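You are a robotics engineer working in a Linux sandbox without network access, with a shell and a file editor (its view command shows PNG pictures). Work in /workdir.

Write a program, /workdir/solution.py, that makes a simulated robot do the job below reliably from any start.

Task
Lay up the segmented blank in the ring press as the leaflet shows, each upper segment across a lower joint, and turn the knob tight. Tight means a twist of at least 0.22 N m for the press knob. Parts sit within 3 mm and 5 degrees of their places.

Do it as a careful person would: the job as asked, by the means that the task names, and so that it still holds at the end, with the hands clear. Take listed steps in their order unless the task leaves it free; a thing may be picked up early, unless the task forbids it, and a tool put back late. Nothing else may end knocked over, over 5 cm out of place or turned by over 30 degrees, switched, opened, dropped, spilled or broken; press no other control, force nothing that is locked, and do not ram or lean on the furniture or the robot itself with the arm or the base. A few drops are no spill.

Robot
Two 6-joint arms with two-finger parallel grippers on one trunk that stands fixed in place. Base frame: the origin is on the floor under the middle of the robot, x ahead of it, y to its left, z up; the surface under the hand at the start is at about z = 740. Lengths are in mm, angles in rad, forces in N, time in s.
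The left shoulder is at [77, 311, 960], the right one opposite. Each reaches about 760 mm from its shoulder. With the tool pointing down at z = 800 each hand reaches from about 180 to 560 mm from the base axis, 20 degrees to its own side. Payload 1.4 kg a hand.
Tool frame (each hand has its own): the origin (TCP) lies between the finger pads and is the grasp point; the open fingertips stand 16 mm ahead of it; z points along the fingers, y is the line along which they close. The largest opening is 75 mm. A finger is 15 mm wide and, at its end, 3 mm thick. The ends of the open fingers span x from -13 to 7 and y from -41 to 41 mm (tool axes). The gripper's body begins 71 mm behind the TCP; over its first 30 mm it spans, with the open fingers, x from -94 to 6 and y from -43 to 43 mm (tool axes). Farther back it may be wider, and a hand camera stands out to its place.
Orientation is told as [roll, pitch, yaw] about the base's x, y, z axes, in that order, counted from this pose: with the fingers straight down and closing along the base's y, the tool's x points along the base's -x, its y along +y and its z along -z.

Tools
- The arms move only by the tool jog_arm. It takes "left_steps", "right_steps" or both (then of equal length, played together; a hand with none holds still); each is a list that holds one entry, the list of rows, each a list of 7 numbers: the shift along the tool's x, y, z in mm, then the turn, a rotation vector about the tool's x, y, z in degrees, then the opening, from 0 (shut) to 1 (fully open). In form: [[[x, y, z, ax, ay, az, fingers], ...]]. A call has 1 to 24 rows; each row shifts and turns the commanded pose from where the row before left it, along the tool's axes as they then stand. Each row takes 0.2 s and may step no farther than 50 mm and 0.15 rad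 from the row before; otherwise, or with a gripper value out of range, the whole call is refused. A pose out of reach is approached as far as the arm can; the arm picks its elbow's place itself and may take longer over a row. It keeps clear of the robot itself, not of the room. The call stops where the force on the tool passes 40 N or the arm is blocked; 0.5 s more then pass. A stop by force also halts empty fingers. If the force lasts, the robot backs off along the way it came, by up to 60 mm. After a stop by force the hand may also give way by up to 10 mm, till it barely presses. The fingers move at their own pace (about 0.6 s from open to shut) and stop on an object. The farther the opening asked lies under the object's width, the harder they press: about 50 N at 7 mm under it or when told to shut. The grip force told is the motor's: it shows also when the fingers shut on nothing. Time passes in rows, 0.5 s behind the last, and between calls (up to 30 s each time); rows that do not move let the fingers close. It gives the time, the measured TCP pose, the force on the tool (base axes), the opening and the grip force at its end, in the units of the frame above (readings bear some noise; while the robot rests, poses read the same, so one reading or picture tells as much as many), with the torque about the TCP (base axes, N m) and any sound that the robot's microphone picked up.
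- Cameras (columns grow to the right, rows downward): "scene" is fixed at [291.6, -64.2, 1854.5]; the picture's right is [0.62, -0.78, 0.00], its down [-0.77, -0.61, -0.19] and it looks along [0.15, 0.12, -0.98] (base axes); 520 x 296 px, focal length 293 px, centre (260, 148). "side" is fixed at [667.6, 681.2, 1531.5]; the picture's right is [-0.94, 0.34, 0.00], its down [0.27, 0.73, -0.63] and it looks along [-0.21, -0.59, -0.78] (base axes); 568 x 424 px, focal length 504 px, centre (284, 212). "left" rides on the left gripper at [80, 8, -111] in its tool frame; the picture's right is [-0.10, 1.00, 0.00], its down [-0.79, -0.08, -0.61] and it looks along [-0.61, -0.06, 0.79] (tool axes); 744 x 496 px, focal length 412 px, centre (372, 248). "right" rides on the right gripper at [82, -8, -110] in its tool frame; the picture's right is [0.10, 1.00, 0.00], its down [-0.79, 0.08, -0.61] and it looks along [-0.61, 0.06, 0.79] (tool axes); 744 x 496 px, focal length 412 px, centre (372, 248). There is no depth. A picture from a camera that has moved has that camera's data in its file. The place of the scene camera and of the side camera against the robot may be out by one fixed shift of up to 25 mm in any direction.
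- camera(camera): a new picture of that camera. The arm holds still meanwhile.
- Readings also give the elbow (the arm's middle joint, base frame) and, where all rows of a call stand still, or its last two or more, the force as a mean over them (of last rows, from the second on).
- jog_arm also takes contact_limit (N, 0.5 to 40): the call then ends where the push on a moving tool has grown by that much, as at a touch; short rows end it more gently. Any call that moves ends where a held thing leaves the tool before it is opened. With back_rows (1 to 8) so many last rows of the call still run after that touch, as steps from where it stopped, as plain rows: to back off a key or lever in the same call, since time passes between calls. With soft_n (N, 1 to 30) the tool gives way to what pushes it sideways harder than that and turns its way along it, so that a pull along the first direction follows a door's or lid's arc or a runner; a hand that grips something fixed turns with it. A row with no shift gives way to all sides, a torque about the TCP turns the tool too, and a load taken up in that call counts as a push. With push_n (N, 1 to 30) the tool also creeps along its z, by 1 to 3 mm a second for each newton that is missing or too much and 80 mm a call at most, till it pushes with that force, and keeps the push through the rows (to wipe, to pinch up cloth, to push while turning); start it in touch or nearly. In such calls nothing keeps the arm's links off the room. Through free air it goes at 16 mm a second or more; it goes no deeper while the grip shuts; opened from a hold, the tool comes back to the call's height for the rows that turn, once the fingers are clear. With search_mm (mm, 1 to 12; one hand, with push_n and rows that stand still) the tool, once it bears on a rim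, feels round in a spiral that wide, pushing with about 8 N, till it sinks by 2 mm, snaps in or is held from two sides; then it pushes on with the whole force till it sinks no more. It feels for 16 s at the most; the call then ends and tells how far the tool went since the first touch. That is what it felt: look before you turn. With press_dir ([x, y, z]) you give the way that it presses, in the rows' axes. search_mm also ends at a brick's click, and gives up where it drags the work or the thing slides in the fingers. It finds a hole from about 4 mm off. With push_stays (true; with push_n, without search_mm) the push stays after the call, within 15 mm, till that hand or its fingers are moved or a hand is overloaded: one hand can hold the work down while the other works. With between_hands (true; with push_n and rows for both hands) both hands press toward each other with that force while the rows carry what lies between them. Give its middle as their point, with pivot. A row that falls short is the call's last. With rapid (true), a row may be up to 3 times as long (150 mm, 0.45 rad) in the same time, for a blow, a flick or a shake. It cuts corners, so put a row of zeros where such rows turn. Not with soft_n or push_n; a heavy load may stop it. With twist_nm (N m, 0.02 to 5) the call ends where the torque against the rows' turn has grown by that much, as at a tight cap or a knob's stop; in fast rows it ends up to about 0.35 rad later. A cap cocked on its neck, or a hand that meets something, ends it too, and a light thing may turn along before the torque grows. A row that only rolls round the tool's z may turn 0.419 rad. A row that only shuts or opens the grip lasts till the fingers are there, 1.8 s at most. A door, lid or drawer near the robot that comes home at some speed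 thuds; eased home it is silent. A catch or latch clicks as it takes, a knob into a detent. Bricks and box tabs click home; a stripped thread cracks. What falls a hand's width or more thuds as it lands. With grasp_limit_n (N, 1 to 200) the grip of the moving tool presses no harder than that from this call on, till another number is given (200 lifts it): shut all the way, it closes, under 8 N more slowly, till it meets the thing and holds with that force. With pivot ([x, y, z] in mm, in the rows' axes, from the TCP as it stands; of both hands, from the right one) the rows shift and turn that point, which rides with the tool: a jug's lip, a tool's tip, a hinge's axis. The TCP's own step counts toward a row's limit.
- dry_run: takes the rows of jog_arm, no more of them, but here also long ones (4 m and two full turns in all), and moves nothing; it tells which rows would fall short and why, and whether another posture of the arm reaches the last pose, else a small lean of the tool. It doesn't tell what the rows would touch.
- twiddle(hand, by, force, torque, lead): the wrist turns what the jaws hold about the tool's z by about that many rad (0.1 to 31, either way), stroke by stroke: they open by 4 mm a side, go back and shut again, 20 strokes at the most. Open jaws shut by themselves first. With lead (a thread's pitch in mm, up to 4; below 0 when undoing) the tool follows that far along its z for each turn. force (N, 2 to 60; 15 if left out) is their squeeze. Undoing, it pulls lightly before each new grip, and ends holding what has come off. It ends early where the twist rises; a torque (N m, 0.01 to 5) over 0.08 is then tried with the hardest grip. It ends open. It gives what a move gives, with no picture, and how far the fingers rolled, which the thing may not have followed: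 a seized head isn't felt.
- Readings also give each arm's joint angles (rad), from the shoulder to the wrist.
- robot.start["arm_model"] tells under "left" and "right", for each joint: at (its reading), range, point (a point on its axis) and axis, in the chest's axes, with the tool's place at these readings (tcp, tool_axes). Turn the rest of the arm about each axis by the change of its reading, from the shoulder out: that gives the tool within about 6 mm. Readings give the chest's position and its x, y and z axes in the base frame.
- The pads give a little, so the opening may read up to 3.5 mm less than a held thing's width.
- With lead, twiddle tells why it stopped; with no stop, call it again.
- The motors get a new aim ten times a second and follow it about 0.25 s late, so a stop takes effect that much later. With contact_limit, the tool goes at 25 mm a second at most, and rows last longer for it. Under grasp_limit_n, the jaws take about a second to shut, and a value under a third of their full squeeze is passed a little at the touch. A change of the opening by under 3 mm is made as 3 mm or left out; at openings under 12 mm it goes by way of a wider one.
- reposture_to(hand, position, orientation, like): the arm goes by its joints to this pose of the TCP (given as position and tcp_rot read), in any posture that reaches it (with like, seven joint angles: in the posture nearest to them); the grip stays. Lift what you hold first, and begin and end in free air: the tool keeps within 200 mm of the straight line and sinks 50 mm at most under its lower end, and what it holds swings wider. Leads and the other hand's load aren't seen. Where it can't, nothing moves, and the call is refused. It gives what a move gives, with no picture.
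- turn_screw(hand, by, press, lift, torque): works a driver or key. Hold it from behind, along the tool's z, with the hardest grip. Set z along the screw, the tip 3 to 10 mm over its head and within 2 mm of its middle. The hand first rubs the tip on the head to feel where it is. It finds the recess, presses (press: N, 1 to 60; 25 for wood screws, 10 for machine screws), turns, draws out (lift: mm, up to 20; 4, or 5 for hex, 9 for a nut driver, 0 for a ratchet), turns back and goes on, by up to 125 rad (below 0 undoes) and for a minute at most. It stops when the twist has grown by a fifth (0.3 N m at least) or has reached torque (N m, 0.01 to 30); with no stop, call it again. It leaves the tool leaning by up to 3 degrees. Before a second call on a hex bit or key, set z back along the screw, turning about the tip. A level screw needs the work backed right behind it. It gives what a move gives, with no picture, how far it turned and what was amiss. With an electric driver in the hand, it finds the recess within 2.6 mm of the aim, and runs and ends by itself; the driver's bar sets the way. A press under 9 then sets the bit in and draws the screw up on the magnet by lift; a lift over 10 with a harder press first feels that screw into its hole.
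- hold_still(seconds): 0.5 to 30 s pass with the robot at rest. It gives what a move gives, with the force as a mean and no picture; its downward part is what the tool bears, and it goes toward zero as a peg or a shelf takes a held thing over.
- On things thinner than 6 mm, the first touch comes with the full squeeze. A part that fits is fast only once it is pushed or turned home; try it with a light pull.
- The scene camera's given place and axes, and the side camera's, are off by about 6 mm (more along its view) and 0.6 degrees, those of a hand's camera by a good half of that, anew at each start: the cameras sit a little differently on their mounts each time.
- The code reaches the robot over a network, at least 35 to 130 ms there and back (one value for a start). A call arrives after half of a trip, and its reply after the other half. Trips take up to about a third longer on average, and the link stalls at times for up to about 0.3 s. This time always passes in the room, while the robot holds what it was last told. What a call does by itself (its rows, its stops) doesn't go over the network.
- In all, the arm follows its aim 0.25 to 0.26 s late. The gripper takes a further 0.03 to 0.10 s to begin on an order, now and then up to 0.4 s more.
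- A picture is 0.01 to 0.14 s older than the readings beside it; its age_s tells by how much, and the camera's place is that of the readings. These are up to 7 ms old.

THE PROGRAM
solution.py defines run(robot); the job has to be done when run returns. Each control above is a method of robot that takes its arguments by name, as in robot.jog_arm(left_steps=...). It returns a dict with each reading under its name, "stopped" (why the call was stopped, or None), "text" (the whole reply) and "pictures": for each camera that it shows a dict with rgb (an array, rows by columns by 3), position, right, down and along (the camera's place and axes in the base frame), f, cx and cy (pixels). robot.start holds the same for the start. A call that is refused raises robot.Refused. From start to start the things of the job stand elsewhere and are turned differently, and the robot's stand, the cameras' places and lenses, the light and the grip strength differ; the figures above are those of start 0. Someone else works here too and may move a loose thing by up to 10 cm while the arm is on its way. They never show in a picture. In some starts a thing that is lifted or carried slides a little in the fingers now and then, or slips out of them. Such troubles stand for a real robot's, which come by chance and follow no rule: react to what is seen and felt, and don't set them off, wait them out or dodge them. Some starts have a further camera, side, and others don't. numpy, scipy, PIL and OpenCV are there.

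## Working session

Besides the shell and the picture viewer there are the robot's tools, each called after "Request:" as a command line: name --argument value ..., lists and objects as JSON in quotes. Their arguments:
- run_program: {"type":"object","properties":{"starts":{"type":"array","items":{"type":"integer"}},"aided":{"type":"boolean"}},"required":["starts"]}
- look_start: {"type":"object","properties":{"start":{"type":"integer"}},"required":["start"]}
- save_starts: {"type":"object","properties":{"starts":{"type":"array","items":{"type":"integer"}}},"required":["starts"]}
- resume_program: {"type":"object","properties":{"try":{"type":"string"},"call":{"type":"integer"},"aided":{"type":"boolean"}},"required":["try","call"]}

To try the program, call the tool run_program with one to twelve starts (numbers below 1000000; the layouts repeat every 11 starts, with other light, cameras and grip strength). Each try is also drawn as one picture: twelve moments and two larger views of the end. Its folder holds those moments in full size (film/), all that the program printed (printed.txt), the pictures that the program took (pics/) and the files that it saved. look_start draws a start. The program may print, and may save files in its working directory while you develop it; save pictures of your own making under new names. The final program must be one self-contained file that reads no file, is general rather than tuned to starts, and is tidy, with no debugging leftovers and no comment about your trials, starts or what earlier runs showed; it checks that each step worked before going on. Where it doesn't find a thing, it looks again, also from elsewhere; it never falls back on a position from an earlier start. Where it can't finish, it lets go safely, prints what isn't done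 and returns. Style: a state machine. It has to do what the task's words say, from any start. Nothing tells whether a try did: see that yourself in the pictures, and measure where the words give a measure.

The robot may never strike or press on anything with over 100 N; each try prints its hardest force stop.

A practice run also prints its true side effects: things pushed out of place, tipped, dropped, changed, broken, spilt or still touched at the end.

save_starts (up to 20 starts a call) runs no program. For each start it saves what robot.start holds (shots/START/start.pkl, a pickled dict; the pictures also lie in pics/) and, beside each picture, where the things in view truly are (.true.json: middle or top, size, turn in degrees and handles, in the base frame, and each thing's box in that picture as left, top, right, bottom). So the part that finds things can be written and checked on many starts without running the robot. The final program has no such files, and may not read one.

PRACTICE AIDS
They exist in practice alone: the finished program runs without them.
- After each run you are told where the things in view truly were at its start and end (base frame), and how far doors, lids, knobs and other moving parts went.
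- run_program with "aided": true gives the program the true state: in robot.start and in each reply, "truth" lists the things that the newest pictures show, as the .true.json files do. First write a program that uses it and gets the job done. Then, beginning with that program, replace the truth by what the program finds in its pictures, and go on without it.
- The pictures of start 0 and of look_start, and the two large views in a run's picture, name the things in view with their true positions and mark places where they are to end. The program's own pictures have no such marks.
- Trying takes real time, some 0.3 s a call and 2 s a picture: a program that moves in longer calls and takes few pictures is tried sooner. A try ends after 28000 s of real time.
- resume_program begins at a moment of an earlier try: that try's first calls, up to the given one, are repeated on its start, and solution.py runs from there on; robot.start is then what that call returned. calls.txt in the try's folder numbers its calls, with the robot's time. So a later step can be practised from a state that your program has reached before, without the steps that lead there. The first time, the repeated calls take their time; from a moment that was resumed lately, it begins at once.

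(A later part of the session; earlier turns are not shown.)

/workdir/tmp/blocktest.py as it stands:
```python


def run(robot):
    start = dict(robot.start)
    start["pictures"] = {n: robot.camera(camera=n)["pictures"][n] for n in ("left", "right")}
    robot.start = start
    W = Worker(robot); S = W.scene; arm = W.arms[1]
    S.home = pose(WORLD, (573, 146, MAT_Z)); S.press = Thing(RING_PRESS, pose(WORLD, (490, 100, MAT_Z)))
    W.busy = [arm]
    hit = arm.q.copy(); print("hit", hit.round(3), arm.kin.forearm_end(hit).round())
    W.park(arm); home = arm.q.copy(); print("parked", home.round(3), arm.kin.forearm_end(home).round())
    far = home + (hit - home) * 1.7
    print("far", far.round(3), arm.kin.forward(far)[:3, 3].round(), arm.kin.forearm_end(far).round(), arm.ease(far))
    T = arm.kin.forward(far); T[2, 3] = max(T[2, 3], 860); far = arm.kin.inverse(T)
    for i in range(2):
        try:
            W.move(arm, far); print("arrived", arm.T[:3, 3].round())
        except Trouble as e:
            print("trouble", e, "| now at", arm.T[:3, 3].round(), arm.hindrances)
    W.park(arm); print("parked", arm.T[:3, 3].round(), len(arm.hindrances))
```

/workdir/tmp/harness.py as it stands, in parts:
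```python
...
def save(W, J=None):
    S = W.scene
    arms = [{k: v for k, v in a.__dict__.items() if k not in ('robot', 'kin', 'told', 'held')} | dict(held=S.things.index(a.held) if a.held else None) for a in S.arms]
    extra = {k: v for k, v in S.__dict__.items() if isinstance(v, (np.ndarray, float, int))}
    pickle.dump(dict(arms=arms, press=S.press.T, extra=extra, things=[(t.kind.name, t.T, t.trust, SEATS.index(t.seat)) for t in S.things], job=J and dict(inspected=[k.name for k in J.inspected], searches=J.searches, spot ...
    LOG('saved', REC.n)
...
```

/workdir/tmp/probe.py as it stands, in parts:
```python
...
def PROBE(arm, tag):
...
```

View /workdir/runs/049_start209/film.png

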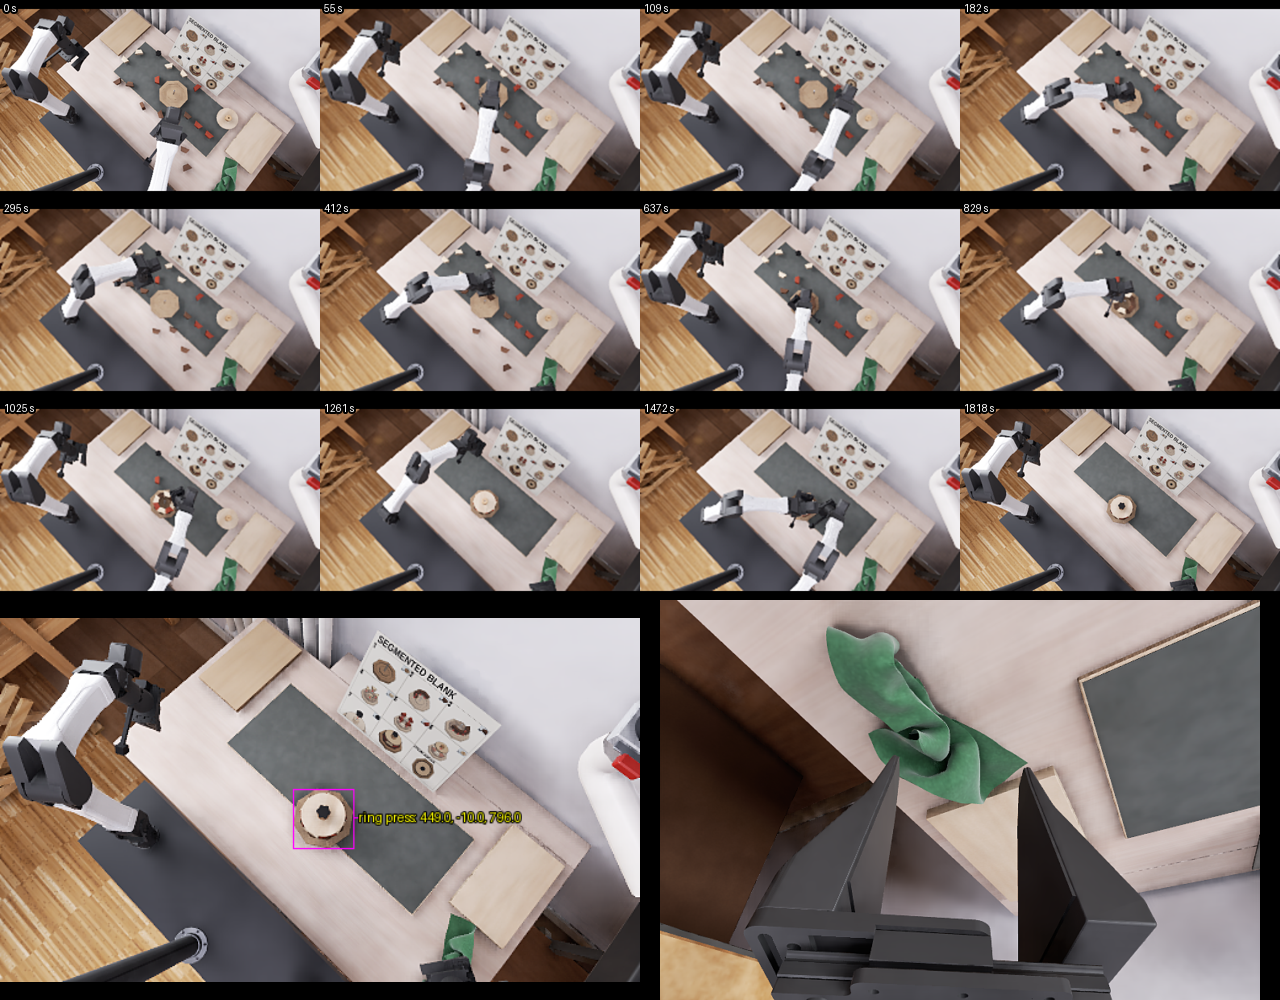

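View /workdir/runs/049_start206/film.png

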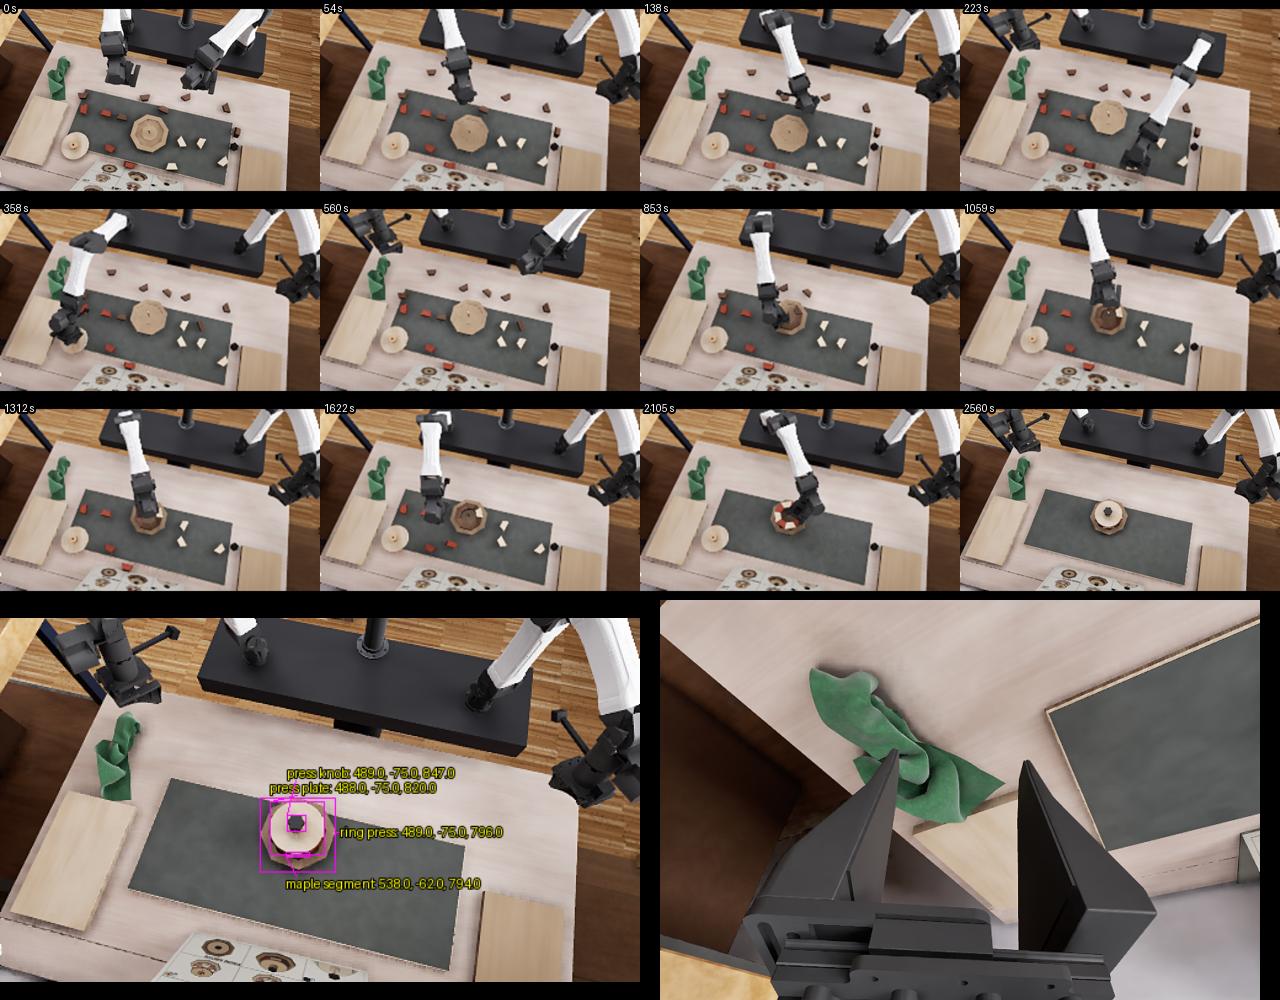

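```bash
cd /workdir/runs/049_start209; python3 -c "
from PIL import Image,ImageDraw;import glob,os
fs=sorted(glob.glob('pics/*.png'),key=lambda f:int(os.path.basename(f).split('_')[0]));print(len(fs),[os.path.basename(f)[:-4] for f in fs[-60:]])
fs=fs[-48::2];o=Image.new('RGB',(1980,880))
for i,f in enumerate(fs):
    im=Image.open(f).resize((330,220));ImageDraw.Draw(im).text((3,3),f[5:-4],fill='yellow');o.paste(im,(i%6*330,i//6*220))
o.save('/tmp/k209.png')"; tail -150 calls.txt | awk '{printf "%s:%d:%s ",$1,$2,substr($4,1,3)}'; cd /workdir; sed -n '/def tighten(self, arm, G/,/def lay_segment/p' solution.py | head -60
```

```text
257 ['727_right', '730_right', '734_right', '737_right', '741_right', '744_left', '747_left', '750_left', '754_left', '757_left', '762_left', '765_right', '768_right', '774_right', '777_right', '780_left', '782_left', '786_left', '788_left', '790_left', '793_left', '798_left', '804_left', '807_left', '809_left', '813_left', '817_left', '821_left', '823_left', '828_left', '830_left', '838_left', '844_left', '852_left', '859_left', '865_left', '871_left', '887_left', '894_left', '899_left', '904_left', '909_left', '915_left', '920_left', '925_left', '931_left', '937_left', '946_left', '953_left', '960_left', '967_left', '977_left', '983_right', '993_right', '1002_right', '1011_right', '1023_right', '1026_right', '1036_right', '1044_right']
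843:1453:jog 844:1458:jog 845:1459:cam 846:1460:jog 847:1463:jog 848:1465:jog 849:1470:jog 850:1470:cam 851:1472:jog 852:1475:jog 853:1476:jog 854:1482:jog 855:1482:cam 856:1483:jog 857:1487:jog 858:1488:jog 859:1493:jog 860:1493:cam 861:1495:jog 862:1498:jog 863:1499:jog 864:1505:jog 865:1505:cam 866:1506:jog 867:1513:jog 868:1515:jog 869:1516:jog 870:1521:jog 871:1521:cam 872:1523:jog 873:1531:jog 874:1532:jog 875:1537:jog 876:1538:jog 877:1538:cam 878:1540:jog 879:1541:jog 880:1542:jog 881:1551:jog 882:1552:jog 883:1553:jog 884:1555:jog 885:1555:cam 886:1557:jog 887:1559:jog 888:1560:jog 889:1567:jog 890:1569:jog 891:1574:jog 892:1574:cam 893:1576:jog 894:1577:jog 895:1579:jog 896:1585:jog 897:1586:jog 898:1591:jog 899:1591:cam 900:1593:jog 901:1594:jog 902:1598:jog 903:1603:jog 904:1604:jog 905:1609:jog 906:1609:cam 907:1611:jog 908:1613:jog 909:1615:jog 910:1618:jog 911:1620:jog 912:1622:jog 913:1627:jog 914:1631:jog 915:1632:jog 916:1632:cam 917:1642:jog 918:1648:jog 919:1649:jog 920:1650:rep 921:1650:cam 922:1655:jog 923:1659:jog 924:1659:rep 925:1662:jog 926:1663:jog 927:1665:jog 928:1666:jog 929:1667:jog 930:1669:jog 931:1669:cam 932:1674:jog 933:1675:jog 934:1677:jog 935:1678:jog 936:1684:jog 937:1686:jog 938:1688:jog 939:1691:jog 940:1691:cam 941:1697:jog 942:1699:jog 943:1701:jog 944:1702:jog 945:1703:jog 946:1711:jog 947:1712:jog 948:1717:jog 949:1717:cam 950:1719:jog 951:1721:jog 952:1722:jog 953:1732:jog 954:1734:jog 955:1736:jog 956:1738:jog 957:1742:jog 958:1745:jog 959:1746:jog 960:1747:cam 961:1759:jog 962:1760:rep 963:1760:cam 964:1763:jog 965:1767:jog 966:1768:rep 967:1770:jog 968:1771:jog 969:1773:jog 970:1774:jog 971:1775:jog 972:1776:jog 973:1776:cam 974:1778:jog 975:1779:jog 976:1781:jog 977:1785:jog 978:1786:jog 979:1788:jog 980:1790:jog 981:1791:cam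 982:1795:jog 983:1797:jog 984:1798:jog 985:1799:jog 986:1800:jog 987:1803:jog 988:1805:jog 989:1807:jog 990:1812:jog 991:1814:jog 992:1818:jog     def tighten(self, arm, G, start, length, prop):
        """Turns the knob down till it is tight; as it nears the hub, the other hand steadies the plate at the pose prop."""
        scene, knob, helper = self.scene, self.scene.the(STAR_KNOB), self.scene.other(arm)

        def tool(turn, up=1.5):
            return pose(about(2, yaw_of(scene.press.T) + turn * DEG), knob.p + up * UP) @ G

        self.travel(arm, tool(start, 25), KNOB_OPENING)
        self.sight_knob(arm)
        arm.line(tool(start))
        heights = []
        while len(heights) < 8 or heights[-1] < heights[-8] - 0.5:
            if helper not in self.busy and self.turned + length > self.IDLE_TURN:
                self.steady(helper, prop)
            offset = self.sight_knob(arm)
            heights.append(offset[2])
            turn, place, before = start - (start + 12 - offset[5] / DEG) % 60 + 12, knob.p, self.turned
            if abs(turn - start) > 14:
                arm.line(tool(turn))
            arm.settle(tool(turn), arm.weights(WORLD, (2, 2, 2, 4, 4, 5)), 2)
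            tight = self.stroke(arm, max(turn - start + length, 20.0))
            knob.T = pose(about(2, yaw_of(knob.T)), place - (self.turned - before) * PITCH / 360 * UP)
            if tight and offset[2] < 3.0:
                self.withdraw(arm)
                return self.park(arm)
            arm.trace([tool(t) for t in np.linspace(turn - self.turned + before, start, 12)[1:]], 48)
        raise Trouble("the knob neither goes down nor gets tight")


# --------------------------------------------------------------------------- the job

class Job:
    """The state machine: each state does its part and returns the next state, or None at the end."""
    MOST_STATES, MOST_FAILURES, MOST_SEARCHES = 500, 12, 27

    def __init__(self, worker):
        self.worker, self.scene = worker, worker.scene
        self.planner = Planner(self.scene)
        self.transfer, self.press_goal, self.hooked = None, None, None
        self.inspected, self.disturbed = set(), False
        self.tight, self.undone = False, "the work took too many steps"
        self.calibrations = self.searches = self.troubles_in_a_row = 0
        self.spot = np.array([570, 0, MAT_Z])

    def run(self, state):
        for _ in range(self.MOST_STATES):
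            if state is None:
                break
            try:
                done, state = state, state()
                if done != self.recover:
                    self.troubles_in_a_row = 0
            except (Trouble, ValueError, cv2.error) as trouble:
                self.troubles_in_a_row += 1
                harmless = isinstance(trouble, Misjudged) and all(arm.held is None for arm in self.scene.arms)
                state = self.think_again if harmless else self.recover
                state = state if self.troubles_in_a_row < 6 else self.give_up(trouble)
        self.finish()

    def give_up(self, why):
```

View /tmp/k209.png

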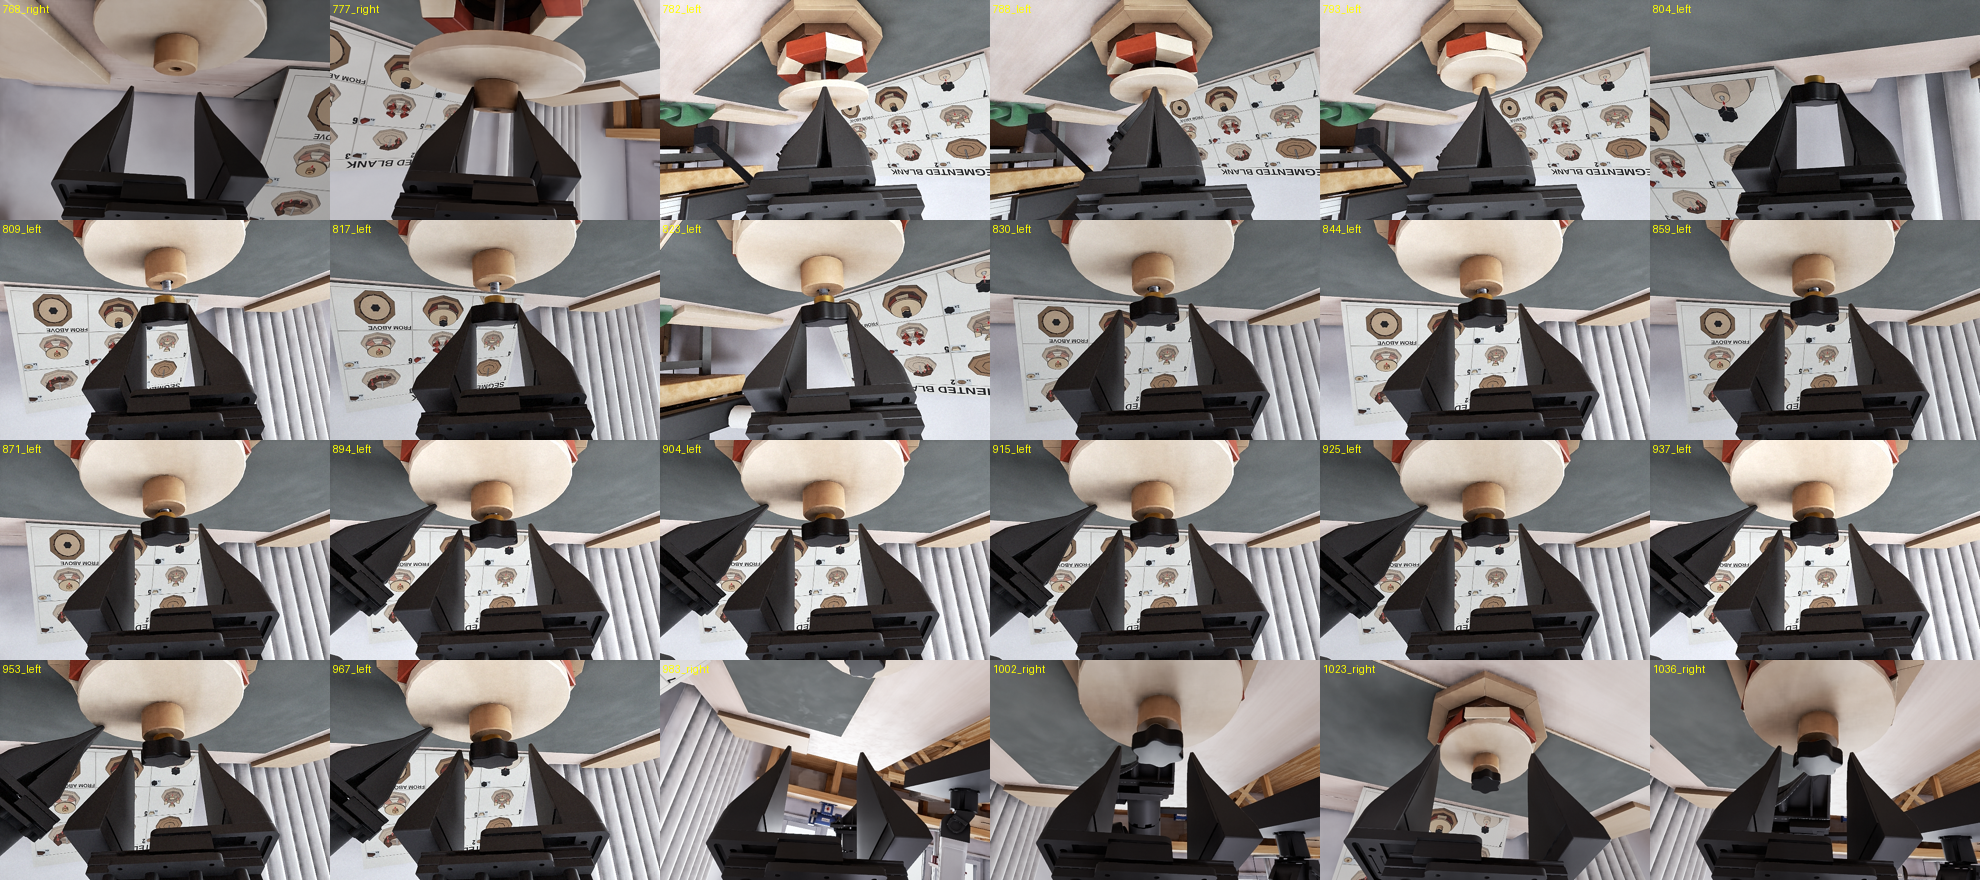

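```bash
cd /workdir; for d in runs/04[4-8]*; do echo "$(basename $d): $(grep -h -E " again | TIGHT " $d/log.txt | sed -E 's/^\[[0-9]+ [0-9]+s\] //' | tr '\n' ';')"; done; cmp solution.py sol_final2.py && python3 -m py_compile solution.py && echo ok; grep -c "LOG(\|PROBE\|# dev\|truth" solution.py; sed -n '/    def move(self, arm, q/,/    def travel/p' solution.py
```

```text
044_start53: again 0.11 37.10;TIGHT 2048.09;
044_start54: again 6.83 36.40;TIGHT 2008.05;
044_start55: again 17.67 37.40;again 0.72 37.10;TIGHT 2141.66;
044_start56: again 0.34 37.40;TIGHT 2029.35;
044_start57: again 3.55 36.30;TIGHT 2014.61;
044_start58: again 15.41 36.10;again 0.28 37.50;TIGHT 2033.66;
044_start59: again 2.52 36.40;TIGHT 2009.30;
044_start60: again 17.24 36.10;again 0.24 37.20;TIGHT 2021.95;
044_start61: 
044_start62: again 17.10 36.70;again 0.30 36.30;TIGHT 2020.66;
044_start63: 
044_start74: 
045_start63: 
046_start63: again 11.55 36.80;TIGHT 1895.03;
047_start63: TIP again   read [-0.7 -2.  -2.7] seen [-0.2 -0.2 -0.4] q0.90 plate [-0.7 -0.5] q0.83 F [-2.3, 0.5, 10.0] at [ -6.9 -50.9  63.8];RING again   (494, -74, 1)           |  0.3, 1.9 | -1.0, 0.8 | -1.6, 1.1 | -1.0, 0.8 | -0.6, 1.5 | -0.1, 0.4 |           plate(-1,0,820,y60);TIP again   read [-0.8  1.8 -4.3] seen [ 0.  -0.6 -1.3] q0.91 plate [ 0.4 -0.8] q0.87 F [1.3, 1.5, 9.4] at [ 9.1 53.2 62.9];RING again   (494, -74, 1) -1.0, 0.8 |  0.3, 1.9 | -1.0, 0.8 | -1.6, 1.1 | -1.0, 0.8 | -0.3, 0.6 | -0.1, 0.4 |           plate(-1,1,820,y60);again -0.20 37.80;TIGHT 2027.15;
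048_start100: again 0.53 37.10;TIGHT 2035.58;
048_start101: again 0.36 36.80;TIGHT 2023.67;
048_start102: again 1.19 37.50;TIGHT 2027.60;
048_start103: again 2.31 37.10;TIGHT 2007.27;
048_start104: again 1.85 37.80;TIGHT 2019.81;
048_start105: again 6.57 36.40;TIGHT 2018.17;
048_start106: again 0.17 37.50;TIGHT 2035.20;
048_start107: again -0.05 37.40;TIGHT 2068.22;
048_start108: again 8.79 36.00;again 2.50 37.80;TIGHT 2030.71;
048_start109: again -0.03 36.00;TIGHT 2008.72;
048_start110: again 8.07 36.50;again 16.39 37.90;again 0.10 36.70;TIGHT 2045.04;
048_start118: again 16.94 36.00;again -0.01 37.40;TIGHT 2051.85;
ok
0
    def move(self, arm, q, opening=None):
        """Takes the arm to the joints by a free way; if the room blocks a link, it backs off and minds that place."""
        if arm.ease(q) < 0.5:
            raise Trouble(f"the {arm.name} arm does not reach that far")
        if arm not in self.busy:
            self.busy.append(arm)
        load = None if arm.held is None else apply(arm.in_hand, arm.held.shape.dots)
        start, width = arm.q, max(arm.width, opening or 0.0)
        try:
            arm.follow(self.room(arm).way(q, width, load), opening=opening, corners=True)
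        except Stopped as stop:
            if "arm on something outside" in str(stop):
                way_back = self.room(arm).way(start, width, load)
                free, blocked = arm.kin.forearm_end(np.array([start, arm.q]))
                arm.hindrances.append(free + unit(blocked - free) * max(norm(blocked - free), 75.0))
                arm.follow(way_back, 20, corners=True)
            raise

    def travel(self, arm, T, opening=None):
```

```bash
cd /workdir; cat sol_final2.py tmp/blocktest.py > solution.py
```

```text
(no output)
```

Request:
resume_program --try "049_start211" --call 132

```text
start 211: the program ran to its end; ended at 300 s after 7 calls; force stops 0; side effects: none; picture: runs/052_start211/film.png
truly, at the start (base frame, mm): ring press middle [573.0, 146.0, 796.0], turned -90.0 degrees; walnut segment middle [366.0, 194.0, 751.0], turned 132.0 degrees; walnut segment middle [439.0, 91.0, 760.0], turned -58.0 degrees; walnut segment middle [418.0, 531.0, 760.0], turned -115.0 degrees; walnut segment middle [321.0, 398.0, 751.0], turned 90.0 degrees; walnut segment middle [495.0, 20.0, 760.0], turned -157.0 degrees; walnut segment middle [308.0, 68.0, 751.0], turned 148.0 degrees; walnut segment middle [461.0, -153.0, 760.0], turned 56.0 degrees; walnut segment middle [445.0, -301.0, 751.0], turned 171.0 degrees; maple segment middle [703.0, 241.0, 760.0], turned 140.0 degrees; maple segment middle [615.0, 291.0, 760.0], turned -116.0 degrees; maple segment middle [589.0, 551.0, 759.0], turned 93.0 degrees; maple segment middle [533.0, 323.0, 760.0], turned 82.0 degrees; padauk segment middle [707.0, 53.0, 760.0], turned -1.0 degrees; padauk segment middle [593.0, -27.0, 760.0], turned 141.0 degrees; padauk segment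 middle [528.0, -94.0, 760.0], turned -90.0 degrees
truly, at the end (base frame, mm): ring press middle [490.0, 100.0, 796.0], turned -90.0 degrees; walnut segment middle [366.0, 194.0, 751.0], turned 132.0 degrees; walnut segment middle [340.0, -5.0, 751.0], turned -76.0 degrees; walnut segment middle [418.0, 531.0, 760.0], turned -115.0 degrees; walnut segment middle [321.0, 398.0, 751.0], turned 90.0 degrees; walnut segment middle [339.0, -94.0, 751.0], turned -61.0 degrees; walnut segment middle [308.0, 68.0, 751.0], turned 148.0 degrees; walnut segment middle [461.0, -153.0, 760.0], turned 56.0 degrees; walnut segment middle [445.0, -301.0, 751.0], turned 171.0 degrees; maple segment middle [703.0, 241.0, 760.0], turned 140.0 degrees; maple segment middle [615.0, 291.0, 760.0], turned -116.0 degrees; maple segment middle [589.0, 552.0, 758.0], turned 94.0 degrees; maple segment middle [533.0, 323.0, 760.0], turned 82.0 degrees; padauk segment middle [694.0, 111.0, 760.0], turned -3.0 degrees; padauk segment middle [593.0, -27.0, 760.0], turned 141.0 degrees; padauk segment middle [528.0, -94.0, 760.0], turned -90.0 degrees
hit [-0.423  0.408  1.563  0.838  0.036  0.602] [ 401. -453. 1162.]
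parked [-0.646  0.073  1.881  0.982  0.009 -0.076] [ 291. -474. 1187.]
far [-0.267  0.643  1.34   0.737  0.055  1.077] [ 560. -387.  903.] [ 472. -413. 1128.] 32.4113558279427
trouble the right arm stopped: stopped in row 11 (right hand): the arm was blocked (forearm on something outside); the commanded pose is now the measured one | now at [ 302. -480.  937.] [array([ 406.91644945, -456.83066145, 1168.67991057])]
arrived [ 567. -386.  899.]
parked [ 297. -473.  944.] 1
```

```bash
cd /workdir; cp sol_final2.py solution.py; python3 -m py_compile solution.py && echo compiles; python3 tmp/unused.py; grep -c "^def run" solution.py; grep -n "print(\|open(\|pickle\|import " solution.py; tail -8 solution.py
```

```text
compiles
1
13:import contextlib
14:import itertools
15:import math
17:import cv2
18:import numpy as np
19:from scipy.optimize import least_squares
20:from scipy.spatial import ConvexHull
21:from scipy.spatial.transform import Rotation
2812:                print(f"The {arm.name} hand is not clear: {trouble}.")
2815:            print(f"Not done: {self.undone}. Not laid: {', '.join(left) or 'nothing'}. The knob is not known to be tight.")


def run(robot):
    worker = Worker(robot)
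    for arm in worker.arms:
        arm.mount = find_mount(arm, robot.start["pictures"][arm.name]).T
    job = Job(worker)
    job.run(job.calibrate)
```

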